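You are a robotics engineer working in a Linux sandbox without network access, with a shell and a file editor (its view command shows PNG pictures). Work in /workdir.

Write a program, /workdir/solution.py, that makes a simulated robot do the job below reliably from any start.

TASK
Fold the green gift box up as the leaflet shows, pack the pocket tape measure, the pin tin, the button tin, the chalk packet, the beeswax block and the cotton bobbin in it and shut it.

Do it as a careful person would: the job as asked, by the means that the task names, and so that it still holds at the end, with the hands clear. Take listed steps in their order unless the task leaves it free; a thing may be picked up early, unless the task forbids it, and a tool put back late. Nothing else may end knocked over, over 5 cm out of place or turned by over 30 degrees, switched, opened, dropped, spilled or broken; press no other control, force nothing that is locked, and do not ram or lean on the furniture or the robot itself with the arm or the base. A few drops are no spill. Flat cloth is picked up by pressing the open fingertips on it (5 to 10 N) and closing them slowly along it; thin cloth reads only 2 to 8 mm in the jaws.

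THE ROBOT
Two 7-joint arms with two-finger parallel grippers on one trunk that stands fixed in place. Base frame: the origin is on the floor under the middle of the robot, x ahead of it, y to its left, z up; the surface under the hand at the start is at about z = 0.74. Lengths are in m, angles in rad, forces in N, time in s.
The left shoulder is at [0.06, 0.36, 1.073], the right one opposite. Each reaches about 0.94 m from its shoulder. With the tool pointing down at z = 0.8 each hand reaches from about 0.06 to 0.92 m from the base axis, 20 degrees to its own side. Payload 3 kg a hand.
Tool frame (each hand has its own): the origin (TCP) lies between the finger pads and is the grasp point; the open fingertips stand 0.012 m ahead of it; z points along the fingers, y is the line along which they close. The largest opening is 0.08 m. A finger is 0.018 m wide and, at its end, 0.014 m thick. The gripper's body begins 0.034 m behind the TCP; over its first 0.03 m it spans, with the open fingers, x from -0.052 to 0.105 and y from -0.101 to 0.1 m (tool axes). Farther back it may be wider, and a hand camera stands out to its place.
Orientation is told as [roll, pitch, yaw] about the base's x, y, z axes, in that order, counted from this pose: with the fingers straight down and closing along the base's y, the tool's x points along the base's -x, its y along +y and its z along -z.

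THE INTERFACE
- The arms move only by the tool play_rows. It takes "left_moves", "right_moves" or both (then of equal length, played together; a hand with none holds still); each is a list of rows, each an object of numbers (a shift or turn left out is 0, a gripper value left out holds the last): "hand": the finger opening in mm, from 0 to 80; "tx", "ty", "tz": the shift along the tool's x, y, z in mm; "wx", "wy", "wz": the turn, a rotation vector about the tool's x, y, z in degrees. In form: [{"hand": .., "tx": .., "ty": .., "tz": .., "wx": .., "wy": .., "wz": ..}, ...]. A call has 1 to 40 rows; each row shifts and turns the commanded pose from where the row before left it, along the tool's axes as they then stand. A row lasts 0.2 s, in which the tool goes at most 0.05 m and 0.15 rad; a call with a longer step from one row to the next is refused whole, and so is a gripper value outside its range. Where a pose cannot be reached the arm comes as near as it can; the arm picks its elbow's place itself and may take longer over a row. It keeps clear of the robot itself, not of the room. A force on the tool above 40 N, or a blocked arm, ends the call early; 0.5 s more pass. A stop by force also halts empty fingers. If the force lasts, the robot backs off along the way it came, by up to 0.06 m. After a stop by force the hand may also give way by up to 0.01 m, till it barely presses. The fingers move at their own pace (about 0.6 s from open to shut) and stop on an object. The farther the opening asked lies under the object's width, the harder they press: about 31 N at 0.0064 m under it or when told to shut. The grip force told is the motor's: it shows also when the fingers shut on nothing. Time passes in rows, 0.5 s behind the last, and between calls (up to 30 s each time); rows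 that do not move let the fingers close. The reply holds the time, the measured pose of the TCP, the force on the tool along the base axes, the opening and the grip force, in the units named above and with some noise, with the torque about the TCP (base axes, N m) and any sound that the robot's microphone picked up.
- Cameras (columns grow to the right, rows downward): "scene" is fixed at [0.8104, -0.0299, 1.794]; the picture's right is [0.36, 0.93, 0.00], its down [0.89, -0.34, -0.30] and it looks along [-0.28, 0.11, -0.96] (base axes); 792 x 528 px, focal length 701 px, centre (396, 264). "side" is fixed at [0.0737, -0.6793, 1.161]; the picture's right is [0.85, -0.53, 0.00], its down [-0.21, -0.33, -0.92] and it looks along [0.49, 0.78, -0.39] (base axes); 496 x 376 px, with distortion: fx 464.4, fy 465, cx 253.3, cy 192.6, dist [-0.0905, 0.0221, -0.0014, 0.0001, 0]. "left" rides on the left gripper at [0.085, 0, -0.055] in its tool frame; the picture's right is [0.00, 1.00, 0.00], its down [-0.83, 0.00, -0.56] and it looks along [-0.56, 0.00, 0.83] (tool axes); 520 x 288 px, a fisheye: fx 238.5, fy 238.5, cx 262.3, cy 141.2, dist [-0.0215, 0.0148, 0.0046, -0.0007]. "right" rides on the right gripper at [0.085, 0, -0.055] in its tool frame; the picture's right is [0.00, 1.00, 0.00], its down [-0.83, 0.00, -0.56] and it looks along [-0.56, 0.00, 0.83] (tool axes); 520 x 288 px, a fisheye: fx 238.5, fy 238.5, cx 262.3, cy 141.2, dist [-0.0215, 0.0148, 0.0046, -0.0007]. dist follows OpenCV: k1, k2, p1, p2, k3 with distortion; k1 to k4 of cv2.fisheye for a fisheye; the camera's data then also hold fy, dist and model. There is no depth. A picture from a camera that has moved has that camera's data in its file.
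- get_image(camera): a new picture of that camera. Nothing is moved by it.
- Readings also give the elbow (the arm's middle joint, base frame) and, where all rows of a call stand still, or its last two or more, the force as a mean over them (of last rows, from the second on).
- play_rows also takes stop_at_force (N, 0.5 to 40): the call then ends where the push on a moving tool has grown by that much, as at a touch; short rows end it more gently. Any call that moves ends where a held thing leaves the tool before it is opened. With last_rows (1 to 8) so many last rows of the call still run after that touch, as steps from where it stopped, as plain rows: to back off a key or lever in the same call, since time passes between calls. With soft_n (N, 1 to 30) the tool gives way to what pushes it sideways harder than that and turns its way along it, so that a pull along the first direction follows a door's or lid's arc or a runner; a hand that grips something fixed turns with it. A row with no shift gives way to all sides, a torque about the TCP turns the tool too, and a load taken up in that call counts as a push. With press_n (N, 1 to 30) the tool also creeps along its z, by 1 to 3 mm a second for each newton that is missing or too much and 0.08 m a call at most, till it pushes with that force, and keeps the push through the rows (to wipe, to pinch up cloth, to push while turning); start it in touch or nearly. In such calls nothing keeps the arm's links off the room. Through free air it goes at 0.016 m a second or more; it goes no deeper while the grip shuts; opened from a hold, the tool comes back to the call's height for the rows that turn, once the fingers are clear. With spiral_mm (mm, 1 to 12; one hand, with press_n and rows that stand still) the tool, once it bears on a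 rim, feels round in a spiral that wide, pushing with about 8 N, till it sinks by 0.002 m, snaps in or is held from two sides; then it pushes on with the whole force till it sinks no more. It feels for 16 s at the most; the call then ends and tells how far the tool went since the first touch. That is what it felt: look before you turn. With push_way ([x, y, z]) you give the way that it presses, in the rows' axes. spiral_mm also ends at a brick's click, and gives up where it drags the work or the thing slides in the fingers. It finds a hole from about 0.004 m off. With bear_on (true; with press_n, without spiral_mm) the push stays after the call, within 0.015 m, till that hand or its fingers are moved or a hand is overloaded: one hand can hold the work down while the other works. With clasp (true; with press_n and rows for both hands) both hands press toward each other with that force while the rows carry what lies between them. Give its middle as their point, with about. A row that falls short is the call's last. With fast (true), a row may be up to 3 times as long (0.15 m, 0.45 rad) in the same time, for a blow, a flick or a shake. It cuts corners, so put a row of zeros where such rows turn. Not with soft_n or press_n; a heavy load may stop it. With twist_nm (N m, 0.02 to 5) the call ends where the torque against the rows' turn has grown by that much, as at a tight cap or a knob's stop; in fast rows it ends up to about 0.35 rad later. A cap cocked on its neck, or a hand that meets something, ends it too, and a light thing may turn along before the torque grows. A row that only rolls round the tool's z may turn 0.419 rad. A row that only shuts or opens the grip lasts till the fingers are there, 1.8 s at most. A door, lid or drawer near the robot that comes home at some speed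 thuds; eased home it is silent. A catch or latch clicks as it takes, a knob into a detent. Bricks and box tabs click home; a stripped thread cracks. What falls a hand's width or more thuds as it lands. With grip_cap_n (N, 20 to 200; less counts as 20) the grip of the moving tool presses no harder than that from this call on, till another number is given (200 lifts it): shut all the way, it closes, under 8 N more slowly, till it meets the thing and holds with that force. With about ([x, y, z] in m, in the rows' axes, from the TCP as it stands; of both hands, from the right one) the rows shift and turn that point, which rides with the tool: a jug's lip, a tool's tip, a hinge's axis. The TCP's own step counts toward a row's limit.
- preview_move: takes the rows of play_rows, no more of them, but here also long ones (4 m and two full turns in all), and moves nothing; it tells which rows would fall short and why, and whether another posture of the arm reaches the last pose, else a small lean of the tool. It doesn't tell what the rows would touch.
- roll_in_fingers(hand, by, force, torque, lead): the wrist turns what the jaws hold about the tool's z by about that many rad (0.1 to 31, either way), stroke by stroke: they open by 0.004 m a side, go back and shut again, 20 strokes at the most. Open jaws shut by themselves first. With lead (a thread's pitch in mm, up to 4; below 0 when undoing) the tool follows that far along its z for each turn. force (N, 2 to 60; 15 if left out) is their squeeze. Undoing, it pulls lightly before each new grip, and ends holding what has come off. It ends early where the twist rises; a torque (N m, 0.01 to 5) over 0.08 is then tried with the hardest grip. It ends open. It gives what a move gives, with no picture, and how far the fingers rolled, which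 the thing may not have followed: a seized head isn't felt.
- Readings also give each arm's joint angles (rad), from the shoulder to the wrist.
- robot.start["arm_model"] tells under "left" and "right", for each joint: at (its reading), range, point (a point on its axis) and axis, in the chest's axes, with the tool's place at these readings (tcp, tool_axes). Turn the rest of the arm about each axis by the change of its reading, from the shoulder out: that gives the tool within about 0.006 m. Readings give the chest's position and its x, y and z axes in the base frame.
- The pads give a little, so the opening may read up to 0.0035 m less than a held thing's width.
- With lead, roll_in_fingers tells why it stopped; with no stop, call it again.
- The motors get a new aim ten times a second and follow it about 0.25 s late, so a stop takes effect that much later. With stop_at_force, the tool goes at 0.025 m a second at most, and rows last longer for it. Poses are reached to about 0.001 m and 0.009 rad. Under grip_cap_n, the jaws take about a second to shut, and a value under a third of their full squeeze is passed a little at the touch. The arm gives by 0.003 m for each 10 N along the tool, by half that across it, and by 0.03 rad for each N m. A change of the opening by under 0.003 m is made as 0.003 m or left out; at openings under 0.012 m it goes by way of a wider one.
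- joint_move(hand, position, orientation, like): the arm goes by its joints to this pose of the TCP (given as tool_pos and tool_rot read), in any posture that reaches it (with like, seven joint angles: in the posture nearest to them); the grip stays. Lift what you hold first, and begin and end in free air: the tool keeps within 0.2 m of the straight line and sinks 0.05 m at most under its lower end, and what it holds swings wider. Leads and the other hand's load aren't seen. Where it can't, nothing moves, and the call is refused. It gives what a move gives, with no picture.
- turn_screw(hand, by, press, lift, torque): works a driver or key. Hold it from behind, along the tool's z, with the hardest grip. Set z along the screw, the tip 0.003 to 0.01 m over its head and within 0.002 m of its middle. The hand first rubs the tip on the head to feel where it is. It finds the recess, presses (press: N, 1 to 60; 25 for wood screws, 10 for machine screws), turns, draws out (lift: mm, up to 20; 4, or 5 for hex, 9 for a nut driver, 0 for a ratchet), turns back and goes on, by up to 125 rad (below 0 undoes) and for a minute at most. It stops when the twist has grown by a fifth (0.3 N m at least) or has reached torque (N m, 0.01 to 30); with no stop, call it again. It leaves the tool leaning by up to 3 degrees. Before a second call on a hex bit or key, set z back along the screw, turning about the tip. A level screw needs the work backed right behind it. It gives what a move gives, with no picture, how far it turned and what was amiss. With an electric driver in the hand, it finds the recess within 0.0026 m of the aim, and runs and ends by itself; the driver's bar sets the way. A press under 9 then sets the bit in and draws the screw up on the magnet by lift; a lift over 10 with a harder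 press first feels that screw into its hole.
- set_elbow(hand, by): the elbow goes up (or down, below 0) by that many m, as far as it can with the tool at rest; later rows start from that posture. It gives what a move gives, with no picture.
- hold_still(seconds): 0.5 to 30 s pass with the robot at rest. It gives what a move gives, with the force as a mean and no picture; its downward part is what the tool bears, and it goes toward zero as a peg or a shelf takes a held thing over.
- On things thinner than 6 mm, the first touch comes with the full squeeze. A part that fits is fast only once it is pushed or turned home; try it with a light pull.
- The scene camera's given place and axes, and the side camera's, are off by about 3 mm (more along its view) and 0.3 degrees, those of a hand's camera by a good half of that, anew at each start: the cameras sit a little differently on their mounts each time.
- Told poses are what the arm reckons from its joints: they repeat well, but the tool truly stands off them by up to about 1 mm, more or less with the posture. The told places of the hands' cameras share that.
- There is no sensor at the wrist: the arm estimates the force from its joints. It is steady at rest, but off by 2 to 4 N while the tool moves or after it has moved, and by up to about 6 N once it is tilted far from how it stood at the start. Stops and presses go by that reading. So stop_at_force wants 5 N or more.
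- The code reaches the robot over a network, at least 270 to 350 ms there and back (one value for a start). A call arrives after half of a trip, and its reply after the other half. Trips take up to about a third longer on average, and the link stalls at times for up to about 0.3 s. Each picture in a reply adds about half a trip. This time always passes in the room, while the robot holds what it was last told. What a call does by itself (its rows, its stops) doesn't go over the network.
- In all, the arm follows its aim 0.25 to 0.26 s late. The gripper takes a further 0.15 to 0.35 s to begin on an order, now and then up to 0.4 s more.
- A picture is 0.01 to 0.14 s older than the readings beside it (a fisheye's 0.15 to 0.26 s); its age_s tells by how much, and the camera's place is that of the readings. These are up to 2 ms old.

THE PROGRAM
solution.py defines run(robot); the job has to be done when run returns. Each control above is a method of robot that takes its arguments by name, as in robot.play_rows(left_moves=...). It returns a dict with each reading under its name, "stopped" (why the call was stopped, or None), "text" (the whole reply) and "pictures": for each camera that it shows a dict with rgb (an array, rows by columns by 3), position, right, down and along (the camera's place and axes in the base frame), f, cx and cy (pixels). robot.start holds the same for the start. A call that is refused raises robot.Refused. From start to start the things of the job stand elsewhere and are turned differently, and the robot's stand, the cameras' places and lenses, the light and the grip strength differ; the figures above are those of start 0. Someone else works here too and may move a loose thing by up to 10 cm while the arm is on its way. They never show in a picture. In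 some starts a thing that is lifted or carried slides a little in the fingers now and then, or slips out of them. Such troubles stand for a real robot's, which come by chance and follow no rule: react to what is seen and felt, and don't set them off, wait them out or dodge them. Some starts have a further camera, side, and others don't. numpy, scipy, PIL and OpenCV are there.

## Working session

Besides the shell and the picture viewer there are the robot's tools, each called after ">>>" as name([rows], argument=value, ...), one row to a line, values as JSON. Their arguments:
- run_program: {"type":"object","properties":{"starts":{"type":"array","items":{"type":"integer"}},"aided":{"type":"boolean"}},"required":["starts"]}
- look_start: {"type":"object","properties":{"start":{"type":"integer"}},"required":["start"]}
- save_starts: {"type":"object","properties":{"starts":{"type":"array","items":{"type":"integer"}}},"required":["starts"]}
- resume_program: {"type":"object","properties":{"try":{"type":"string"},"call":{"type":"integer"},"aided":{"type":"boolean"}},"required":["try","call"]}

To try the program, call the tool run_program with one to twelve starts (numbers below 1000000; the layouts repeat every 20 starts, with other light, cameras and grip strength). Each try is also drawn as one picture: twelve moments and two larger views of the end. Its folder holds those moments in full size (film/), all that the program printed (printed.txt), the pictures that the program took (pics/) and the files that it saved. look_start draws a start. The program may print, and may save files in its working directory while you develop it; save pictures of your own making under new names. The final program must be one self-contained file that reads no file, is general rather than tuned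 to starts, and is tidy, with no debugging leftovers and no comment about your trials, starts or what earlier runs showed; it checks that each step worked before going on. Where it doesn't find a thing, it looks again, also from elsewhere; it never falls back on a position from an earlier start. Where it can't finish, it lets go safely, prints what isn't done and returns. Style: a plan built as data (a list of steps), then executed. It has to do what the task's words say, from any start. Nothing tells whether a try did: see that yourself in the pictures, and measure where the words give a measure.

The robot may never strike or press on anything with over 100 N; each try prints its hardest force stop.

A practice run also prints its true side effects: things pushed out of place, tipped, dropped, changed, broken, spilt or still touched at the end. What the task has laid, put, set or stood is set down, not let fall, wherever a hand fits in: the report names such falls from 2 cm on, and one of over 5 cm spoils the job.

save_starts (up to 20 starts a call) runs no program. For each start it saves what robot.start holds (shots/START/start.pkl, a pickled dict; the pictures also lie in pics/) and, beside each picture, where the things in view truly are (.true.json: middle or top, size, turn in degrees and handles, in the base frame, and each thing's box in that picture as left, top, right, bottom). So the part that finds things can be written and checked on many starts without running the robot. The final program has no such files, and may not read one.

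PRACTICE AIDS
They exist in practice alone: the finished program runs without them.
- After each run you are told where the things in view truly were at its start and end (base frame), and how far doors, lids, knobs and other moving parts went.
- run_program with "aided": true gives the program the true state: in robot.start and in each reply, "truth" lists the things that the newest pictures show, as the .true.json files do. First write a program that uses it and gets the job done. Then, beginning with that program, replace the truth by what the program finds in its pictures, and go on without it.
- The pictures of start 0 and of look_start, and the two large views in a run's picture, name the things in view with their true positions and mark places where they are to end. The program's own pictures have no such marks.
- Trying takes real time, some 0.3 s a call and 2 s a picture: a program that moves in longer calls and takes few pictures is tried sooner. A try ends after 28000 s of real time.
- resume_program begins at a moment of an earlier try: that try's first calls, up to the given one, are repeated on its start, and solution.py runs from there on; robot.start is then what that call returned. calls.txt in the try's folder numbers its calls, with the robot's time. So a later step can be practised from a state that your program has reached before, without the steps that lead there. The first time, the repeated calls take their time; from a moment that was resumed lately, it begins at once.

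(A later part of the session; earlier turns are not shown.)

```bash
cd /workdir && cat src/p1_base.py src/p2_model.py src/p3_view.py
```

```text
"""Folds the green gift box, packs the six sewing things in it and shuts it.

Lengths are in mm and angles in degrees, except where they pass to or from the robot.
The box frame has its origin under the middle of the box's floor, Y toward the lid, X across and Z up.
"""
from contextlib import suppress
from dataclasses import dataclass, field, replace

import cv2
import numpy as np
from scipy.ndimage import map_coordinates
from scipy.spatial.distance import cdist
from scipy.spatial.transform import Rotation

TABLE = 740.0
EX, EY, EZ = np.eye(3)


class Trouble(Exception):
    """A step did not work."""


class Slipped(Trouble):
    """What the jaws held has left them."""


class FellShort(Trouble):
    """An arm did not get to its pose."""


def turn(axis, degrees):
    return Rotation.from_rotvec(np.radians(degrees) * np.asarray(axis, float)).as_matrix()


def cos(degrees):
    return np.cos(np.radians(degrees))


def sin(degrees):
    return np.sin(np.radians(degrees))


def wrap(degrees, period=360):
    return (degrees + period / 2) % period - period / 2


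def sweep(start, end, step):
    """Values from start to end, both included, at most step apart."""
    return np.linspace(start, end, int(np.ceil(abs(end - start) / step)) + 1)


# ---------------------------------------------------------------- the box

CARD = 3.0
FLOOR_X, FLOOR_Y = 91.5, 81.6       # creases round the floor
WALL = 50.0                         # height of the walls
EAR_Y = 78.4                        # creases of the ears
LID_X, LID_Y, FLAP_Y = 87.2, 131.7, 284.5
WING, FLAP, FRONT = 41.8, 43.0, 104.5       # lengths from crease to free edge


@dataclass
class Panel:
    parent: str
    hinge: tuple        # a point of the crease in the flat blank
    out: tuple          # the way in which the panel leaves the crease
    outline: list       # anticlockwise


def make_panels():
    def across(*half):
        return list(half) + [(-x, y) for x, y in reversed(half)]

    panels = {
        'floor': Panel(None, (0, 0), (0, 1), across((FLOOR_X, -FLOOR_Y), (FLOOR_X, FLOOR_Y))),
        'front wall': Panel('floor', (0, -FLOOR_Y), (0, -1), across((92, -131.5), (92, -FLOOR_Y))),
        'wall top': Panel('front wall', (0, -131.5), (0, -1), across((88, -138.2), (88, -131.5))),
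        'inner wall': Panel('wall top', (0, -138.2), (0, -1), across((86, -186.1), (88, -138.2))),
        'back wall': Panel('floor', (0, FLOOR_Y), (0, 1), across((92, FLOOR_Y), (92, LID_Y))),
        'lid': Panel('back wall', (0, LID_Y), (0, 1), across((LID_X, LID_Y), (LID_X, FLAP_Y))),
        'flap': Panel('lid', (0, FLAP_Y), (0, 1), across((80.5, FLAP_Y), (77.3, 309), (69.3, 327.5))),
    }
    for s, side in ((1, 'far'), (-1, 'near')):
        def mirrored(*points):
            return [(s * x, y) for x, y in points[::s]]

        wall = f'{side} side'
        panels[wall] = Panel('floor', (s * FLOOR_X, 0), (s, 0), mirrored(
            (FLOOR_X, -EAR_Y), (141.5, -EAR_Y), (141.5, EAR_Y), (FLOOR_X, EAR_Y)))
        panels[f'{side} front ear'] = Panel(wall, (0, -EAR_Y), (0, -1), mirrored(
            (94.5, -137.3), (129.5, -137.3), (139.5, -119), (139.5, -EAR_Y), (94.5, -EAR_Y)))
        panels[f'{side} back ear'] = Panel(wall, (0, EAR_Y), (0, 1), mirrored(
            (94.5, EAR_Y), (139.5, EAR_Y), (139.5, 118), (129.5, 136.4), (94.5, 136.4)))
        panels[f'{side} wing'] = Panel('lid', (s * LID_X, 0), (s, 0), mirrored(
            (LID_X, 138.5), (107, 149), (120.7, 168), (129, 191), (129, 263.2), (LID_X, 279.2)))
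    return panels


PANELS = make_panels()


@dataclass
class Box:
    """Where the box stands and how far each crease is folded."""
    x: float
    y: float
    yaw: float
    fold: dict = field(default_factory=dict)

    @property
    def axes(self):
        return turn(EZ, self.yaw)

    def to_base(self, points):
        return np.asarray(points, float) @ self.axes.T + (self.x, self.y, TABLE)

    def to_box(self, points):
        return (np.asarray(points, float) - (self.x, self.y, TABLE)) @ self.axes

    def folded(self, angles):
        return replace(self, fold={**self.fold, **angles})

    def toward(self, other, share):
        x, y, yaw = np.dot((1 - share, share), [(box.x, box.y, box.yaw) for box in (self, other)])
        return replace(self, x=x, y=y, yaw=yaw)

    def frames(self):
        """For each panel, the turn and shift that take it from the flat blank to the base frame."""
        frames = {None: (self.axes, np.array([self.x, self.y, TABLE]))}
        for name, panel in PANELS.items():
            rot = turn(np.cross([*panel.out, 0], EZ), self.fold.get(name, 0))
            hinge = np.array([*panel.hinge, CARD / 2])
            parent_rot, parent_shift = frames[panel.parent]
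            frames[name] = parent_rot @ rot, parent_rot @ (hinge - rot @ hinge) + parent_shift
        return frames

    def place(self, names, points):
        """Base-frame places of points of the flat blank, each riding on its named panel."""
        placed = np.empty_like(points)
        for name, (rot, shift) in self.frames().items():
            placed[names == name] = points[names == name] @ rot.T + shift
        return placed

    def first_hit(self, eye, rays):
        """How many lengths along each ray from the eye the card is met; inf where it is not."""
        first = np.full(len(rays), np.inf)
        frames = self.frames()
        for name, panel in PANELS.items():
            rot, shift = frames[name]
            start, way = (eye - shift) @ rot, rays @ rot
            corners = np.array(panel.outline)
            sides = np.roll(corners, -1, 0) - corners
            for face in (0, CARD):
                depth = (face - start[2]) / (way[:, 2] + 1e-12)
                to = (start[:2] + depth[:, None] * way[:, :2])[:, None] - corners
                inside = (sides[:, 0] * to[..., 1] >= sides[:, 1] * to[..., 0]).all(1) & (depth > 0)
                first[inside] = np.minimum(first, depth)[inside]
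        return first

    def rim(self, eye, only=PANELS, step=5):
        """Points along the panels' outlines, on the faces turned to the eye: names, points and outward ways."""
        names, points, ways = [], [], []
        frames = self.frames()
        for name in only:
            rot, shift = frames[name]
            face = CARD if ((eye - shift) @ rot)[2] > CARD / 2 else 0
            corners = np.array([(x, y, face) for x, y in PANELS[name].outline], float)
            for a, b in zip(corners, np.roll(corners, -1, 0)):
                length = np.linalg.norm(b - a)
                for along in np.arange(3 + (length - 6) % step / 2, length - 2.9, step):
                    names.append(name)
                    points.append(a + (b - a) * along / length)
                    ways.append(np.cross((b - a) / length, EZ))
        return np.array(names), np.array(points), np.array(ways)


# ---------------------------------------------------------------- pictures

class View:
    """One picture and its camera. mount corrects the camera's told place (mm) and axes (degrees)."""

    def __init__(self, picture, mount=np.zeros(6)):
        self.picture = picture
        rgb = cv2.GaussianBlur(np.asarray(picture['rgb'], np.float32), (0, 0), 0.7)
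        grey = (np.ptp(rgb, axis=2) < 0.25 * rgb.max(2)) & (rgb.max(2) > 60)
        table = np.median(rgb[grey], 0) if grey.sum() > 1000 else np.float32(128)
        red, green, blue = np.moveaxis(rgb * 128 / table, 2, 0)
        self.hsv = cv2.cvtColor(rgb / table, cv2.COLOR_RGB2HSV)
        self.green = green - (red + blue) / 2
        self.greenness = (green - np.maximum(red, blue)) / (green + 8)
        self.is_card = np.clip((self.greenness - 0.08) / 0.12, 0, 1)
        self.free = 1 - cv2.dilate((rgb.max(2) < 6).astype(np.uint8), np.ones((5, 5)))
        self.remount(mount)

    def remount(self, mount):
        told = np.array([self.picture[k] for k in ('right', 'down', 'along')], float)
        self.eye = 1000 * np.asarray(self.picture['position']) + mount[:3] @ told
        self.axes = turn(mount[3:], 1) @ told

    def project(self, points):
        p = self.picture
        x, y, z = np.moveaxis((np.asarray(points, float) - self.eye) @ self.axes.T, -1, 0)
        if p.get('model') == 'fisheye':
            r = np.hypot(x, y) + 1e-9
            angle = np.minimum(np.arctan2(r, z), 1.5)
            scale = angle * np.polyval([*p['dist'][::-1], 1], angle ** 2) / r
            u, v = x * scale, y * scale
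        else:
            u, v = x / np.maximum(z, 1), y / np.maximum(z, 1)
            if 'dist' in p:
                k1, k2, p1, p2, k3 = p['dist']
                r2 = np.minimum(u * u + v * v, 1.5)
                scale = np.polyval([k3, k2, k1, 1], r2)
                u, v = (u * scale + 2 * p1 * u * v + p2 * (r2 + 2 * u * u),
                        v * scale + p1 * (r2 + 2 * v * v) + 2 * p2 * u * v)
        return np.stack([p['f'] * u + p['cx'], p.get('fy', p['f']) * v + p['cy']], -1)

    @staticmethod
    def sample(image, pixels, outside=0):
        return map_coordinates(image, [pixels[..., 1], pixels[..., 0]], float, order=1, cval=outside)

    def shows(self, pixels):
        return self.sample(self.free, pixels) > 0.99

    def hide(self, corners):
        """Marks what lies behind the convex body with these corners as not seen."""
        corners = np.asarray(corners)
        steps = np.linspace(0, 1, 7)[:, None, None, None]
        points = (corners[:, None] * steps + corners * (1 - steps)).reshape(-1, 3)
        points = points[(points - self.eye) @ self.axes[2] > 5]
        if len(points) > 2:
            hull = cv2.convexHull(np.clip(self.project(points), -3000, 3000).astype(np.int32))
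            cv2.fillConvexPoly(self.free, hull, 0)

    def coloured(self, hue, spread, saturation):
        return (abs(wrap(self.hsv[..., 0] - hue)) < spread) & (self.hsv[..., 1] > saturation) & (self.hsv[..., 2] > 0.12)

    def marks(self, mask, points):
        """Which of the points show in the picture within the mask."""
        return self.sample(np.float32(mask) * self.free, self.project(points)) > 0.5


def level_grid(x0, x1, y0, y1, z, step):
    xs, ys = np.meshgrid(np.arange(x0, x1, step), np.arange(y0, y1, step), indexing='ij')
    return np.stack([xs, ys, np.full(xs.shape, z)], -1).astype(float)


# ---------------------------------------------------------------- finding the box

def rim_pixels(view, box, names, points, ways):
    """Pixels of rim points, and the unit normals that lead out of their panels in the picture."""
    pixels = view.project(box.place(names, points))
    along = view.project(box.place(names, points + np.cross(EZ, ways))) - pixels
    out = view.project(box.place(names, points + ways)) - pixels
    normals = along[:, ::-1] * (1, -1) / (np.linalg.norm(along, axis=1, keepdims=True) + 1e-9)
    return pixels, normals * np.sign((normals * out).sum(1))[:, None]


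def silhouette(view, box):
    """The rim points at which the card ends against what lies behind the box."""
    names, points, ways = box.rim(view.eye)
    pixels, normals = rim_pixels(view, box, names, points, ways)
    rays = box.place(names, points) - view.eye
    across = np.cross(box.place(names, points + np.cross(EZ, ways)) - view.eye - rays, rays)
    across *= (np.linalg.norm(rays, axis=1) / view.picture['f'] / np.linalg.norm(across, axis=1))[:, None]
    across *= np.sign(((view.project(view.eye + rays + across) - pixels) * normals).sum(1))[:, None]
    keep = view.shows(pixels - 3 * normals) & view.shows(pixels + 3 * normals)
    keep &= box.first_hit(view.eye, rays - 0.3 * across) > 0.97
    keep &= np.isfinite(box.first_hit(view.eye, rays - 3 * across))
    for gap in (3, 6):
        keep &= np.isinf(box.first_hit(view.eye, rays + gap * across))
    return names[keep], points[keep], ways[keep]


def find_edges(view, pixels, normals, reach):
    """How far along each normal the green ends, in pixels; nan where it doesn't within reach."""
    steps = np.arange(-reach - 3, reach + 3.01, 0.25)
    lines = pixels[:, None] + steps[:, None] * normals[:, None]
    green, card = view.sample(view.green, lines), view.sample(view.is_card, lines)
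    middle = slice(12, -12)
    fall = (green[:, 8:-16] - green[:, 16:-8]) * (card[:, :-24] > 0.6) * (card[:, 24:] < 0.4)
    best = fall.argmax(1)
    near = np.clip(best[:, None] + np.arange(-6, 7), 0, fall.shape[1] - 1)
    weight = np.maximum(np.take_along_axis(fall, near, 1) - 0.5 * fall.max(1, keepdims=True), 0) + 1e-9
    offsets = (steps[middle][near] * weight).sum(1) / weight.sum(1)
    return np.where((fall.max(1) > 4) & (abs(offsets) < reach - 0.3), offsets, np.nan)


def fit_box(views, box, creases=(), mounts=None, reaches=(9, 6, 4, 3, 3)):
    """Fits the box's place, the named creases and, given mounts, one camera's mount to the views' edges.

    Returns the box and the share of its silhouette that was found where it should be.
    """
    guess = np.array([box.x, box.y, box.yaw, *(box.fold.get(c, 0) for c in creases),
                      *(() if mounts is None else mounts)], float)
    spread = np.array([15, 15, 5] + [12] * len(creases) + ([] if mounts is None else [1.5, 1.5, 2.5, 0.2, 0.2, 0.2]))
    prior = guess.copy()

    def state(values):
        for view in views if mounts is not None else ():
            view.remount(values[-6:])
        return replace(box, x=values[0], y=values[1], yaw=values[2]).folded(dict(zip(creases, values[3:])))

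    share = 0
    for reach in reaches:
        now, matches, expected = state(guess), [], 0
        for view in views:
            names, points, ways = silhouette(view, now)
            expected += len(names)
            pixels, normals = rim_pixels(view, now, names, points, ways)
            offsets = find_edges(view, pixels, normals, reach)
            ok = np.isfinite(offsets)
            matches.append((view, names[ok], points[ok], (pixels + offsets[:, None] * normals)[ok], normals[ok]))

        def misses(values):
            trial = state(values)
            return np.concatenate([((view.project(trial.place(names, points)) - edges) * normals).sum(1)
                                   for view, names, points, edges, normals in matches])

        miss = misses(guess)
        if len(miss) < 15:
            return box, 0
        slope = np.column_stack([(misses(guess + 0.01 * unit) - miss) / 0.01 for unit in np.eye(len(guess))])
        step = np.zeros(len(guess))
        for scale in (reach, reach / 2, reach / 3, reach / 4):
            weight = 0.15 / (1 + ((miss + slope @ step) / scale) ** 2) ** 2
            step = np.linalg.solve(slope.T @ (weight[:, None] * slope) + np.diag(spread ** -2.0),
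                                   (prior - guess) / spread ** 2 - slope.T @ (weight * miss))
        guess += step
        share = (abs(miss + slope @ step) < 2).sum() / max(expected, 40)
    if mounts is not None:
        mounts[:] = guess[-6:]
    return state(guess), share


def search_box(view, box, span, turn_span):
    """The place within span and turn_span of the box at which its shape fits the picture best."""
    names, points, ways = box.rim(view.eye, step=14)
    inner = box.place(names, points - 7 * ways)
    outer = box.place(names, points + 14 * ways)
    outer = outer[np.isinf(box.first_hit(view.eye, outer - view.eye))]
    evidence = np.where(view.free > 0, view.is_card - 0.5, 0)
    local = box.to_box(np.vstack([inner, outer]))
    weight = np.r_[np.full(len(inner), 1 / len(inner)), np.full(len(outer), -1 / len(outer))]
    for step, turn_step in ((max(span / 10, 4), 4), (3, 1.5)):
        shifts = level_grid(-span, span + 1, -span, span + 1, 0, step).reshape(-1, 1, 3)
        found = []
        for yaw in box.yaw + sweep(-turn_span, turn_span, turn_step):
            pixels = view.project(replace(box, yaw=yaw).to_base(local) + shifts)
            scores = view.sample(evidence, pixels) @ weight
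            found.append((scores.max(), *shifts[scores.argmax(), 0, :2], yaw))
        score, dx, dy, yaw = max(found)
        box, span, turn_span = replace(box, x=box.x + dx, y=box.y + dy, yaw=yaw), step, turn_step
    return box, score


def find_blank(view):
    """The flat blank, from the largest green patch on the table; None if there is none."""
    step = 4
    grid = level_grid(150, 1000, -600, 800, TABLE + CARD, step)
    green = np.uint8(view.marks(view.is_card, grid))
    count, labels, stats, _ = cv2.connectedComponentsWithStats(cv2.morphologyEx(green, cv2.MORPH_OPEN, np.ones((5, 5))))
    if count < 2 or stats[1:, cv2.CC_STAT_AREA].max() * step ** 2 < 30000:
        return None
    points = grid[labels == 1 + stats[1:, cv2.CC_STAT_AREA].argmax()][:, :2]
    long_way = np.linalg.eigh(np.cov(points.T))[1][:, 1]
    found = []
    for way in (long_way, -long_way):
        x, y = points.mean(0) - 60 * way
        found.append(search_box(view, Box(x, y, np.degrees(np.arctan2(-way[0], way[1]))), 70, 20))
    return max(found, key=lambda pair: pair[1])[0]


def measure_crease(view, box, name, most):
    """The angle up to most at which the panel's free edges show best: as the end of the green, or as brown cut edges."""
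    panel, angles = PANELS[name], np.arange(-2, most, 2)
    moving, scores = [name], []
    for other, child in PANELS.items():
        moving += [other] * (child.parent in moving)
    for angle in angles:
        trial = box.folded({name: angle})
        names, points, ways = trial.rim(view.eye, moving, 4)
        free = (points[:, :2] - panel.hinge) @ panel.out > 12
        rays = trial.place(names, points - ways) - view.eye
        pixels, normals = rim_pixels(view, trial, names, points, ways)
        seen = free & (trial.first_hit(view.eye, rays) > 0.96) & view.shows(pixels)
        inside, *edge = (view.sample(view.greenness, pixels + gap * normals) for gap in (-3, 0, 0.5, 1, 1.5, 2))
        match = np.clip((inside - np.min(edge, 0)) / 0.2, -1, 1) * view.sample(view.is_card, pixels - 3 * normals)
        scores.append((match * seen).sum() / max(seen.sum(), 0.5 * free.sum()))
    return angles[np.argmax(scores)]
```

```bash
cd /workdir && cat src/p4_things.py src/p5_arms.py
```

```text
# ---------------------------------------------------------------- finding the things, the table's edge and the leaflet

@dataclass
class Thing:
    name: str
    size: tuple         # length, width and height; a round thing is as long as wide
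    colour: tuple       # hue, its spread and the least saturation; None for white
    goal: tuple         # its place in the box
    grip: float         # the hand's heading in the box as it sets the thing down
    nudge: float = 0    # the last stretch toward a side wall, which is pushed: the open hand doesn't fit there
    rim: float = 0      # the width of a rim of another colour

    @property
    def round(self):
        return self.size[0] == self.size[1]

    @property
    def radius(self):
        return self.size[0] / 2 if self.round else np.hypot(*self.size[:2]) / 2


THINGS = [
    Thing('pocket tape measure', (50, 50, 18), None, (-53, -31), 90, -18),
    Thing('pin tin', (56, 38, 17), (226, 15, 0.42), (-59, 35), 90, -18),
    Thing('button tin', (45, 45, 18), (-1, 11, 0.5), (55, -33), 90, 18),
    Thing('chalk packet', (52, 40, 16), (319, 24, 0.2), (58, 36), 90, 18),
    Thing('beeswax block', (44, 30, 18), (44, 10, 0.66), (-1, 40), 90),
    Thing('cotton bobbin', (36, 36, 19), (264, 16, 0.4), (2, -22), 0, rim=4),
]


@dataclass
class Sighting:
    middle: np.ndarray
    yaw: float          # of the long side
    misfit: float       # how far its size is from the thing's


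def find_thing(view, thing, near=(600, -100), span=480, floor=TABLE):
    """The thing, lying flat at that height within span of a place; None if it doesn't show whole."""
    length, width, height = np.subtract(thing.size, (2 * thing.rim, 2 * thing.rim, 0))
    step = 1.5 if span > 200 else 0.75
    grid = level_grid(near[0] - span, near[0] + span, near[1] - span, near[1] + span, floor + height, step)
    pixels = view.project(grid)
    if thing.colour:
        mask = view.coloured(*thing.colour)
    else:
        around = cv2.medianBlur(np.uint8(np.clip(80 * view.hsv[..., 2], 0, 255)), 151) / 80
        mask = (view.hsv[..., 1] < 0.25) & (view.hsv[..., 2] > 1.3 * np.maximum(around, 0.7))
    patches = np.uint8(view.sample(np.float32(mask), pixels) > 0.5)
    patches = cv2.morphologyEx(cv2.morphologyEx(patches, cv2.MORPH_CLOSE, np.ones((3, 3))), cv2.MORPH_OPEN, np.ones((3, 3)))
    hidden = cv2.dilate(np.uint8(~view.shows(pixels)), np.ones((3, 3)), borderType=cv2.BORDER_CONSTANT, borderValue=1)
    found = []
    for contour in cv2.findContours(patches, cv2.RETR_EXTERNAL, cv2.CHAIN_APPROX_NONE)[0]:
        columns, rows = contour[:, 0].T
        if cv2.contourArea(contour) * step ** 2 < 0.4 * length * width or hidden[rows, columns].any():
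            continue
        # The patch holds the thing's top and its sides. Its footprint is where the patch, cast on the height of
        # the top, overlaps the patch cast on the height of the lowest coloured part.
        top = cv2.convexHull(np.float32(grid[rows, columns, :2]))
        depth = height if thing.colour and not thing.rim else height / 2
        foot = np.float32(top + (top - view.eye[:2]) * depth / (view.eye[2] - floor - height))
        area, footprint = cv2.intersectConvexConvex(top, foot)
        if area < 0.4 * length * width:
            continue
        middle, sides, yaw = cv2.minAreaRect(footprint)
        sides = np.add(sides, step)
        filled = area / np.prod(sides) / (0.75 if thing.round else 0.88)
        misfit = np.hypot(max(sides) / length - 1, min(sides) / width - 1) + abs(filled - 1)
        found.append(Sighting(np.array(middle), wrap(yaw + 90 * (sides[1] > sides[0]), 180), misfit))
    best = min(found, key=lambda sighting: sighting.misfit, default=None)
    return best if best and best.misfit < 0.5 else None


def find_table_edge(views, box):
    """Points of the table's near edge, where its wooden rim begins."""
    grid = level_grid(120, box.x, -250, 600, TABLE, 3)
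    points = []
    for view in views:
        wood = cv2.erode(np.uint8(view.marks(view.coloured(27, 9, 0.3), grid)), np.ones((3, 5)))
        columns = np.flatnonzero(wood.any(0))
        points += list(grid[len(grid) - 1 - wood[::-1].argmax(0)[columns], columns, :2] - (10, 0))
    return np.array(points).reshape(-1, 2)


def find_leaflet(views, box):
    """Points round the leaflet as cast on the table: round its green drawings and the dark lines near them."""
    grid = level_grid(box.x, 1100, -300, 800, TABLE, 4)
    drawings, lines = [], []
    for view in views:
        dark = cv2.morphologyEx(view.hsv[..., 2], cv2.MORPH_BLACKHAT, np.ones((5, 5))) > 0.1
        dark &= cv2.dilate(np.uint8(view.hsv[..., 1] > 0.35), np.ones((11, 11))) == 0
        green = cv2.erode(np.uint8(view.marks(view.is_card, grid)), np.ones((3, 3))) > 0
        for found, points in ((drawings, grid[green]), (lines, grid[view.marks(dark, grid)])):
            for shift in (-15 * EX, 0 * EX, 15 * EY, -15 * EY):
                points = points[np.isinf(box.first_hit(view.eye, points + shift - view.eye))]
            found += list(points[:, :2])
    if not drawings:
        return np.zeros((0, 2))
    hull = cv2.convexHull(np.float32(drawings))
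    near = [point for point in lines if cv2.pointPolygonTest(hull, tuple(point), True) > -65]
    corners = cv2.convexHull(np.float32(drawings + near))[:, 0]
    return np.linspace(corners, np.roll(corners, 1, 0), 20).reshape(-1, 2)


# ---------------------------------------------------------------- the arms

OTHER = {'left': 'right', 'right': 'left'}
SHOULDER = {'left': np.array([60.0, 360.0]), 'right': np.array([60.0, -360.0])}
DOWN = np.diag([-1.0, 1.0, -1.0])
TIP, FINGER = 12.0, 14.0        # how far the fingertips stand ahead of the TCP, and their thickness
REST = {'left': ((450, 520, 1020), -90, (0.89, -0.87, -1.17, 2.49, -0.84, 1.24, -1.31)),      # place, heading and
        'right': ((450, -250, 1020), 90, (1.01, -0.48, -0.72, 2.59, -0.38, 0.97, -1.0))}      # joint angles, elbow out
GIVE = 0.33, 0.55               # mm by which an arm yields to each newton, at the least and at the most


def heading(yaw, about_x=0, about_y=0):
    """The tool's axes: fingers down, turned by yaw, then leant about the x and y axes."""
    return turn(EX, about_x) @ turn(EY, about_y) @ turn(EZ, yaw) @ DOWN


def block(xs, ys, zs):
    return np.array([(x, y, z) for x in xs for y in ys for z in zs], float)


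@dataclass
class Pose:
    pos: np.ndarray
    rot: np.ndarray
    opening: float = None       # None leaves the jaws as they are

    def shifted(self, by):
        return Pose(self.pos + by, self.rot)

    def at_height(self, height):
        return self.shifted((TABLE + height - self.pos[2]) * EZ)

    def line_to(self, end, step, count=None):
        """The poses of the rows that lead to end; the jaws get their order in the first."""
        shift, spin = end.pos - self.pos, Rotation.from_matrix(self.rot.T @ end.rot).as_rotvec(degrees=True)
        count = count or int(np.ceil(max(np.linalg.norm(shift) / step, np.linalg.norm(spin) / min(7.5, 3 * step), 0.5)))
        return [Pose(self.pos + shift * k / count, self.rot @ turn(spin, k / count), end.opening if k == 1 else None)
                for k in range(1, count + 1)]


class Arms:
    def __init__(self, robot):
        self.robot, self.reading = robot, robot.start
        self.aim = {hand: self.pose(hand) for hand in OTHER}
        self.ordered = {}           # the opening that each gripper was last told
        self.clicks = 0

    def pose(self, hand):
        rot = Rotation.from_euler('xyz', self.reading[f'{hand}_tool_rot']).as_matrix() @ DOWN
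        return Pose(1000 * np.array(self.reading[f'{hand}_tool_pos']), rot)

    def opening(self, hand):
        return 1000 * self.reading[f'{hand}_grip_width']

    def force(self, hand):
        return np.array(self.reading[f'{hand}_force'])

    def left_elbow_out(self):
        """How far the left elbow stands out to the left of the line from its shoulder to its hand."""
        ahead, elbow = self.pose('left').pos[:2] - SHOULDER['left'], 1000 * np.array(self.reading['left_elbow'][:2])
        return np.linalg.det([ahead, elbow - SHOULDER['left']]) / np.linalg.norm(ahead)

    def settle(self, *hands):
        """Takes the hands' measured poses as those from which the next rows start."""
        for hand in hands:
            self.aim[hand] = self.pose(hand)

    def note(self, reading):
        self.reading = reading
        self.clicks += sum(line.count('click') for line in reading['text'].split('\n') if 'heard' in line)

    def play(self, paths, **options):
        """Plays one pose a row for each hand. Returns whether a touch that was asked for ended it."""
        for first in range(0, max(map(len, paths.values())), 40):
            moves = {f'{hand}_moves': [self.row(hand, pose) for pose in poses[first:first + 40]]
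                     for hand, poses in paths.items()}
            self.note(self.robot.play_rows(**moves, **options))
            if self.reading['stopped']:
                self.settle(*OTHER)
                self.ordered.clear()
                if 'left the tool' in self.reading['stopped']:
                    raise Slipped(self.reading['stopped'])
                if 'stop_at_force' in options:
                    return True
                raise Trouble(self.reading['stopped'])
            for hand in paths:
                pose, aim, load = self.pose(hand), self.aim[hand], np.linalg.norm(self.force(hand))
                missed = np.linalg.norm(pose.pos - aim.pos) - GIVE[1] * load
                if missed > 5 or np.degrees(Rotation.from_matrix(aim.rot.T @ pose.rot).magnitude()) > 1.5 + 0.2 * load:
                    self.settle(hand)
                if missed > 12:
                    raise FellShort(f'the {hand} hand falls short of its pose')
        return False

    def row(self, hand, pose):
        last, self.aim[hand] = self.aim[hand], pose
        spin = Rotation.from_matrix(last.rot.T @ pose.rot).as_rotvec(degrees=True)
        row = dict(zip(('tx', 'ty', 'tz', 'wx', 'wy', 'wz'), map(float, (*(pose.pos - last.pos) @ last.rot, *spin))))
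        if pose.opening not in (None, self.ordered.get(hand)):
            row['hand'] = self.ordered[hand] = float(pose.opening)
        return row

    def move(self, hand, poses, step=40, **options):
        """Goes through the poses in straight lines, at most step mm a row."""
        rows = []
        for start, end in zip([self.aim[hand], *poses], poses):
            rows += start.line_to(end, step)
        return self.play({hand: rows}, **options)

    def travel(self, hand, pose, height=150):
        """Goes up, across at that height over the table or higher, and down to the pose."""
        start = self.aim[hand]
        way = [end.at_height(max(height, end.pos[2] - TABLE)) for end in (start, pose)]
        self.move(hand, [way[0], replace(way[1], opening=pose.opening), pose, pose])
        self.aim[hand] = Pose(self.pose(hand).pos, self.aim[hand].rot)

    def rest(self, hand):
        """Draws the arm back, and swings its elbow out so that the forearm keeps off the other arm."""
        place, yaw, joints = REST[hand]
        with suppress(FellShort):
            self.travel(hand, Pose(np.array(place), heading(yaw)), 250)
        if abs(np.subtract(self.reading[f'{hand}_joint angles'], joints)).max() > 0.25:
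            with suppress(self.robot.Refused):
                self.note(self.robot.joint_move(hand=hand, position=[length / 1000 for length in place],
                                                orientation=[0, 0, float(np.radians(yaw))], like=list(joints)))
                self.settle(hand)

    def lower_elbow(self, hand):
        """With the elbow low the wrist stays bent, and its links point away from the other arm."""
        with suppress(self.robot.Refused):
            self.note(self.robot.set_elbow(hand=hand, by=1.15 - self.reading[f'{hand}_elbow'][2]))
        self.settle(hand)

    def rise(self, hand, by, step=40):
        self.move(hand, [self.aim[hand].shifted(by * EZ)], step)

    def jaws(self, hand, opening, rows=2, **options):
        self.play({hand: [replace(self.aim[hand], opening=opening)] * rows}, **options)

    def wait(self, seconds):
        self.note(self.robot.hold_still(seconds=seconds))

    def bear(self, hand, force):
        """Lowers or lifts the hand's aim till the fingers bear on what is under them with that force."""
        for _ in range(6):
            missing = force - self.force(hand)[2]
            if abs(missing) < 2:
                break
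            self.rise(hand, -missing * GIVE[0], 3)

    def let_up(self, hand):
        """Eases off what the hand bears on. A stop on the way has taken the push off, too."""
        clear = self.pose(hand).pos[2] + 12
        for _ in range(3):
            with suppress(Trouble):
                return self.rise(hand, clear - self.aim[hand].pos[2], 5)

    def parts(self, hand):
        """The corners of convex bodies that cover the hand and its forearm."""
        pose, half = self.pose(hand), self.opening(hand) / 2
        bodies = [block((-25, 25), (y, y + 26), (-32, -100)) for y in range(-104, 104, 26)]
        for s in (1, -1):
            bodies.append(np.vstack([block((-10, 10), (s * (half - 2), s * (half + 16)), (13, -10)),
                                     block((-13, 13), (s * (half - 2), s * (half + 32)), (-34,))]))
        rear = [block((-55, 108), (-25, 25), (-42, -100)), block((-60, 60), (-60, 60), (-100, -330))]
        bodies, rear = ([part @ pose.rot.T + pose.pos for part in parts] for parts in (bodies, rear))
        cube = block(*[(-70, 70)] * 3)
        forearm = np.vstack([cube + pose.pos - 260 * pose.rot[:, 2], cube + 1000 * np.array(self.reading[f'{hand}_elbow'])])
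        return bodies, rear + [forearm]
```

```bash
cd /workdir && cat src/p6_job.py src/p8_plan.py dev/aid.py
```

```text
# ---------------------------------------------------------------- what is known, and how it is kept up to date

@dataclass(frozen=True)
class Hold:
    """One hand's open fingertips bear on the card, so that the other hand can work."""
    hand: str
    spot: tuple
    force: float
    lean: float
    low_elbow: bool = False


FACING = {'left': -90, 'right': 90}         # headings at which each hand's camera looks toward the other hand
PARKED = {'left': (0, 420, 200), 'right': (0, -200, 200)}


class Job:
    def __init__(self, robot):
        self.robot, self.arms = robot, Arms(robot)
        self.mounts = {hand: np.zeros(6) for hand in OTHER}
        self.box = self.holding = self.looked = None
        self.places = {}            # of the things that are still on the table
        self.edge = self.leaflet = np.zeros((0, 2))

    def pose(self, point, rot, spot=(0, 0, TIP), opening=None):
        """The pose, with axes given in the box frame, that brings a spot of the tool to a point of the box frame."""
        rot = self.box.axes @ rot
        return Pose(self.box.to_base(point) - rot @ spot, rot, opening)

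    def station(self, hand, point):
        with suppress(FellShort):
            self.arms.travel(hand, self.pose(point, heading(FACING[hand]), (0, 0, 0), 0), point[2])

    def view(self, camera):
        view = View(self.robot.get_image(camera=camera)['pictures'][camera], self.mounts.get(camera, np.zeros(6)))
        for hand in OTHER:
            front, rear = self.arms.parts(hand)
            for part in front + rear * (hand != camera):
                view.hide(part)
        return view

    def look(self, hand, *changed, most=110):
        """Measures the box anew through the hand's camera. changed names creases that may stand at any angle up to most."""
        view, box = self.view(hand), self.box
        for wide in (False, True):
            if wide:
                box = search_box(view, self.box, 120, 24)[0]
            for name in changed:
                box = box.folded({name: measure_crease(view, box, name, most)})
            box, share = fit_box([view], box, [name for name in box.fold if name not in FIXED])
            if share > 0.45:
                self.box = box
                return view
        raise Trouble('the box does not look as it should')

    def angle(self, name):
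        return self.box.fold.get(name, 0)

    def expect(self, angles):
        self.box = self.box.folded(angles)

    def take_hold(self, hold):
        """Changes over to this hold, or to none."""
        if hold == self.holding:
            return
        self.let_go()
        self.looked = None
        if hold:
            x, y, z = hold.spot
            self.station(OTHER[hold.hand], PARKED[OTHER[hold.hand]])
            self.station(hold.hand, (x, min(y, 90) if hold.hand == 'right' else y, 200))
            self.look(hold.hand)
            if hold.low_elbow:
                self.arms.lower_elbow(hold.hand)
            rot = heading(FACING[hold.hand], hold.lean * np.sign(FACING[hold.hand]))
            pose = self.pose((x, y, z + CARD + 2), rot, (9, 0, TIP))
            self.arms.move(hold.hand, [replace(pose.at_height(130), opening=80), pose.shifted(12 * EZ), pose])
            self.holding = hold
            self.arms.bear(hold.hand, hold.force)
            if not -10 < self.arms.pose(hold.hand).pos[2] - pose.pos[2] < 3:
                raise Trouble('the card is not where the fingers should bear on it')

    def let_go(self):
        if self.holding:
            hand, self.holding = self.holding.hand, None
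            self.arms.let_up(hand)
            self.arms.rise(hand, 90)

    def clear(self):
        """Takes both hands straight up, apart and to rest."""
        self.holding = self.looked = None
        for hand in OTHER:
            if 2 < self.arms.opening(hand) < 60:
                with suppress(Trouble):
                    self.arms.jaws(hand, self.arms.opening(hand) + 18, 4)
        for hand in sorted(OTHER, key=lambda hand: -self.arms.pose(hand).pos[2]):
            self.arms.let_up(hand)
            pose = self.arms.aim[hand]
            above = pose.at_height(max(200, pose.pos[2] - TABLE))
            with suppress(Trouble):
                self.arms.move(hand, [above, above.shifted(-100 * np.sign(FACING[hand]) * EY)])
        for hand in OTHER:
            with suppress(Trouble):
                self.arms.rest(hand)


FIXED = ('wall top', 'inner wall')


def look_from(job, hand, x, y, height, yaw):
    with suppress(FellShort):
        job.arms.travel(hand, Pose(np.array([x, y, TABLE + height]), heading(yaw), 80), height)
    return job.view(hand)


def locate_blank(job):
    for place in (None, (430, 400), (430, 200), (600, 300)):
        view = look_from(job, 'left', *place, 300, -90) if place else job.view('left')
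        box = find_blank(view)
        if box:
            box, share = fit_box([view], box)
            if share > 0.6:
                return box
    raise Trouble('the blank is not to be seen')


def locate_things(job, things, views=()):
    """Notes where the things lie, looking from more and more places till all have been seen."""
    views, places = list(views), [(540, -130, 90), (500, -350, 90), (380, -200, 0), (580, -150, 0), (580, 50, 0), (480, -550, 90)]
    while True:
        for thing in things:
            found = [sighting for sighting in (find_thing(view, thing) for view in views) if sighting]
            job.places[thing.name] = min(found, key=lambda sighting: sighting.misfit, default=None)
        missing = [thing.name for thing in things if not job.places[thing.name] or job.places[thing.name].misfit > 0.3]
        if not missing or not places:
            break
        x, y, yaw = places.pop(0)
        views.append(look_from(job, 'right', x, y, 260, yaw))
    for name in missing:
        if not job.places[name]:
            del job.places[name]
            raise Trouble(f'the {name} is not to be seen')


def survey(job):
    """Finds everything, and learns from several views of the blank how each hand's camera truly sits."""
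    job.box = locate_blank(job)
    views = {}
    for hand, spots in (('left', ((0, 60, -90), (-60, 40, 0), (-30, 220, -45))),
                        ('right', ((-40, -130, 45), (-60, -30, 0), (0, -150, 90)))):
        views[hand] = []
        for x, y, yaw in spots:
            x, y, _ = job.box.to_base((x, y, 0))
            views[hand].append(look_from(job, hand, max(x, 400), y, 230, yaw))
        mount = np.zeros(6)
        box, share = fit_box(views[hand], job.box, mounts=mount)
        if share < 0.6:
            raise Trouble('the blank does not look as it should')
        job.box, job.mounts[hand] = box, mount
        if hand == 'left':
            job.arms.travel(hand, Pose(np.array([430, box.y + 380, TABLE + 230]), heading(-90)))
    job.edge = find_table_edge([views['left'][0], views['right'][0]], job.box)
    job.leaflet = find_leaflet(views['left'], job.box)
    locate_things(job, THINGS)


# ---------------------------------------------------------------- the plan

ON_FLOOR = Hold('left', (0, 58, 0), 28, 22)
ON_LID = Hold('left', (0, 152, 0), 26, 18)
ON_LID_END = Hold('left', (14, 278, 0), 28, 22, low_elbow=True)
ON_LID_ROOT = Hold('right', (0, 152, 0), 27, 18)
ON_FRONT_WALL = Hold('right', (0, -79, 50), 18, 30)

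FRONT_VIEW, TRAY_VIEW, BACK_VIEW, LID_VIEW = (0, -90, 190), (0, 90, 190), (0, 170, 190), (0, 330, 190)

ROOM_FOR_TRAY = Room([(162, -55), (0, -210)], [(238, -65), (238, 0)], [(x, y) for x in (-10, 10) for y in (-205, -222)])
ROOM_FOR_LID = Room([(-67, 202), (0, 93)], [(226, 255), (200, 130)], [(x, -100) for x in range(-100, 101, 50)])


@dataclass
class Step:
    what: str
    hold: Hold
    action: callable
    arguments: tuple = ()
    options: dict = field(default_factory=dict)


def folding(what, hold, station, name, push, top, least, **how):
    return Step(what, hold, fold, (OTHER[hold.hand], station, name, push, top, least), how)


PLAN = [
    Step('find the blank and the things', None, survey),
    Step('slide the blank within reach', None, make_room, (ROOM_FOR_TRAY, ROOM_FOR_LID)),
    *[folding(f'start the {side} side', ON_FLOOR, (0, -170, 180), f'{side} side', push_panel, 62, 14, length=WALL, along=-55)
      for side in ('far', 'near')],
    *[folding(f'stand the {side} side up', ON_LID, FRONT_VIEW, f'{side} side', push_panel, 147, 78, length=WALL, along=0)
      for side in ('near', 'far')],
    *[folding(f'turn the {side} front ear in', ON_LID, FRONT_VIEW, f'{side} front ear', push_ear, 140, 72)
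      for side in ('far', 'near')],
    Step('fold the front wall over the ears', ON_LID, fold_front, (FRONT_VIEW,)),
    Step('slide the lid within reach', None, make_room, (ROOM_FOR_LID, ROOM_FOR_LID)),
    folding('turn the far back ear in', ON_FRONT_WALL, BACK_VIEW, 'far back ear', push_ear, 140, 72),
    folding('turn the near back ear in', ON_LID_END, TRAY_VIEW, 'near back ear', push_ear, 140, 72),
    folding('crease the near wing', ON_LID_END, TRAY_VIEW, 'near wing', push_panel, 161, 88, length=WING, along=202, lean=0),
    folding('crease the far wing', ON_LID_ROOT, LID_VIEW, 'far wing', push_panel, 161, 88, length=WING, along=250),
    folding('start the flap', ON_LID_ROOT, LID_VIEW, 'flap', push_panel, 55, 14, length=FLAP, along=0),
    Step('raise the back wall', ON_FRONT_WALL, raise_back, ((0, 330, 260),)),
    *[Step(f'pack the {thing.name}', None, pack, (thing,)) for thing in THINGS],
    Step('shut the lid', None, shut),
]


def carry_out(job, step, tries=4):
    for attempt in range(1, tries + 1):
        try:
            elbow_out = job.arms.left_elbow_out()
            if job.box and (elbow_out < 110 or elbow_out > 290 and step.hold != job.holding):
                job.take_hold(None)
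                job.arms.rest('left')
            job.take_hold(step.hold)
            return step.action(job, *step.arguments, **step.options)
        except (Trouble, job.robot.Refused) as trouble:
            print(f'{step.what}: {trouble}')
            job.clear()
            if attempt == tries:
                raise


def run(robot):
    job = Job(robot)
    for number, step in enumerate(PLAN):
        try:
            carry_out(job, step)
        except (Trouble, robot.Refused):
            print('Not done:', '; '.join(left.what for left in PLAN[number:]))
            return
    print('The box is folded, packed and shut.')


# ---- development only
import pickle, re
SHORT = {'near side': 'left side', 'far side': 'right side', 'near front ear': 'left front ear', 'far front ear': 'right front ear',
         'near back ear': 'left back ear', 'far back ear': 'right back ear', 'front wall': 'front wall', 'wall top': 'wall top',
         'inner wall': 'inner wall', 'back wall': 'back wall', 'lid': 'lid', 'near wing': 'left lid wing', 'far wing': 'right lid wing', 'flap': 'lid flap'}
AB = {'near side': 'ns', 'far side': 'fs', 'near front ear': 'nfe', 'far front ear': 'ffe', 'near back ear': 'nbe', 'far back ear': 'fbe',
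      'front wall': 'F', 'wall top': 'T', 'inner wall': 'I', 'back wall': 'B', 'lid': 'L', 'near wing': 'nw', 'far wing': 'fw', 'flap': 'fl'}
LOG, LINES, TRACE, JOB = [], [], [], []
def say(*a):
    LINES.append(' '.join(map(str, a))); open('log.txt', 'w').write('\n'.join(LINES) + '\n')
def true_box(truth):
    t = {x['name']: x for x in truth or ()}; b = t.get('green gift box')
    if not b: return None
    box = Box(b['centre'][0] * 1000, b['centre'][1] * 1000, b['yaw'], {k: t['green gift box ' + v]['now'] for k, v in SHORT.items() if 'green gift box ' + v in t})
    if 'lid' in box.fold and 'back wall' not in box.fold:
        p = box.to_box(np.array(t['green gift box lid']['pivot']) * 1000); box.fold['back wall'] = float(np.degrees(np.arctan2(p[2] - 1.5, p[1] - 81.7)))
    return box
class Spy:
    def __init__(s, r): s.r = r; s.start = r.start; s.Refused = getattr(r, 'Refused', RuntimeError); s.truth = r.start.get('truth'); s.n = 0
    def __getattr__(s, k):
        def call(**kw):
            s.n += 1; o = getattr(s.r, k)(**kw); s.truth = o.get('truth')
            m = [l[:200] for l in o['text'].split('\n') if l and not re.match(r'(time|left_|right_|right joints|left joints|chest|stops so far|hardest press|stopped in)', l) and k != 'get_image']
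            if o.get('stopped') or m: say('  !', s.n, re.sub(r'\(the readings.*','',(o.get('stopped') or ''))[:150], *m)
            if k != 'get_image':
                t = true_box(s.truth) if s.truth else None
                TRACE.append(f"{s.n} t{o['time']:.0f} " + (f'{t.x:.0f},{t.y:.0f} ' + ' '.join(f'{AB[n]}{a:.0f}' for n, a in t.fold.items() if abs(a) > 3) if t else '') + ' ' + ' '.join(
                    f"{h[0].upper()}[{','.join(f'{v:.0f}' for v in JOB[0].box.to_box(np.array(o[h + '_tool_pos']) * 1000))}]F{','.join(f'{v:.0f}' for v in JOB[0].box.axes.T @ o[h + '_force'])}w{1000 * o[h + '_grip_width']:.0f}e{np.linalg.norm(np.array(o[h + '_tool_pos']) * 1000 - JOB[0].arms.aim[h].pos):.0f}" for h in OTHER if JOB[0].box) + ' J' + '/'.join(','.join(f'{v:.2f}' for v in o[h + '_joint angles']) for h in OTHER))
            return o
        return call
_view, _look = Job.view, Job.look
def view(job, cam):
    v = _view(job, cam)
    LOG.append(dict(n=job.robot.n, cam=cam, picture={**v.picture, 'rgb': cv2.imencode('.png', np.asarray(v.picture['rgb']))[1]}, free=np.packbits(v.free), mount=job.mounts.get(cam),
                    prior=job.box and (job.box.x, job.box.y, job.box.yaw, dict(job.box.fold)), truth=job.robot.truth, changed=None))
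    return v
def diff(box, t):
    d = t.to_box((box.x, box.y, TABLE))
    return f'd{d[0]:.1f},{d[1]:.1f},{box.yaw - t.yaw:.1f} ' + ' '.join(f"{AB[k]}{box.fold.get(k, 0):.0f}/{a:.0f}" for k, a in t.fold.items() if abs(a) > 3 or abs(box.fold.get(k, 0)) > 3)
def look(job, hand, *changed, **kw):
    ok = True
    try: v = _look(job, hand, *changed, **kw)
    except Trouble:
        ok = False; v = None
        if not USE_TRUTH: say('  look', job.robot.n, 'FAILED', changed); LOG[-1]['changed'] = changed; raise
    LOG[-1]['changed'] = changed; t = true_box(job.robot.truth)
    if t:
        say('  look', job.robot.n, hand[0], [AB[c] for c in changed], '' if ok else 'FAILED', diff(job.box, t))
        if USE_TRUTH:
            near = ok and np.hypot(t.x - job.box.x, t.y - job.box.y) < 3
            job.box = (job.box if near else replace(job.box, x=t.x, y=t.y, yaw=t.yaw)).folded({k: a for k, a in t.fold.items() if abs(a) > 3 or k in job.box.fold})
    else: say('  look', job.robot.n, hand[0], f'{job.box.x:.0f},{job.box.y:.0f},{job.box.yaw:.1f}', *[f'{AB[k]}{a:.0f}' for k, a in job.box.fold.items()])
    return v
Job.view, Job.look = view, look
_ms = measure_slide
def measure_slide(job):
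    slid = _ms(job); t = true_box(job.robot.truth)
    say('  slide', job.robot.n, f'{slid:.1f}', diff(job.box, t) if t else ''); return slid
def dump(): pickle.dump(LOG, open('views.pkl', 'wb')); open('trace.txt', 'w').write('\n'.join(TRACE) + '\n')
STATES = {}
_carry = carry_out
def plain(job):
    P = lambda p: (p.pos, p.rot)
    return dict(n=job.robot.n, box=job.box and (job.box.x, job.box.y, job.box.yaw, dict(job.box.fold)), mounts=dict(job.mounts), edge=job.edge, leaflet=job.leaflet,
                places={k: (s.middle, s.yaw, s.misfit) for k, s in job.places.items() if s}, aim={h: P(p) for h, p in job.arms.aim.items()},
                holding=job.holding and tuple(job.holding.__dict__.values()))
def carry_out(job, step, tries=4):
    k = PLAN.index(step); STATES[k] = plain(job); pickle.dump(STATES, open('states.pkl', 'wb'))
    say(k, step.what, 'call', job.robot.n, f"t{job.arms.reading['time']:.0f}", job.box and f'{job.box.x:.0f},{job.box.y:.0f},{job.box.yaw:.0f}')
    return _carry(job, step, tries)
_print = print
def print(*a): say('  PRINT', *a); _print(*[str(x)[:110] for x in a])
_find = find_thing
def find_thing(view, thing, near=(600, -100), span=480, floor=TABLE):
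    s = _find(view, thing, near, span, floor)
    if span < 200:
        t = next((x for x in LOG[-1]['truth'] or () if x['name'] == thing.name), None)
        say('  thing', thing.name, 'none' if not s else f"{s.middle.round()} m{s.misfit:.2f}", t and (np.round(np.array(t['centre']) * 1000), t['tilt'], s and round(wrap(s.yaw - t['yaw'], 180))))
    return s
def run(robot):
    job = Job(Spy(robot)); first = 0; JOB.append(job)
    if RESUME:
        import base64
        first, st = pickle.loads(base64.b64decode(RESUME)); job.robot.n = st['n']; job.box = Box(*st['box']); job.mounts = st['mounts']; job.edge = st['edge']; job.leaflet = st['leaflet']
        job.places = {k: Sighting(*v) for k, v in st['places'].items()}; job.arms.aim = {h: Pose(*p) for h, p in st['aim'].items()}; job.holding = st['holding'] and Hold(*st['holding'])
    try:
        for k, step in list(enumerate(PLAN))[first:STOP]:
            try: carry_out(job, step)
            except (Trouble, job.robot.Refused): print('Not done from', k, step.what); break
        else: print('done')
    finally: dump()
```

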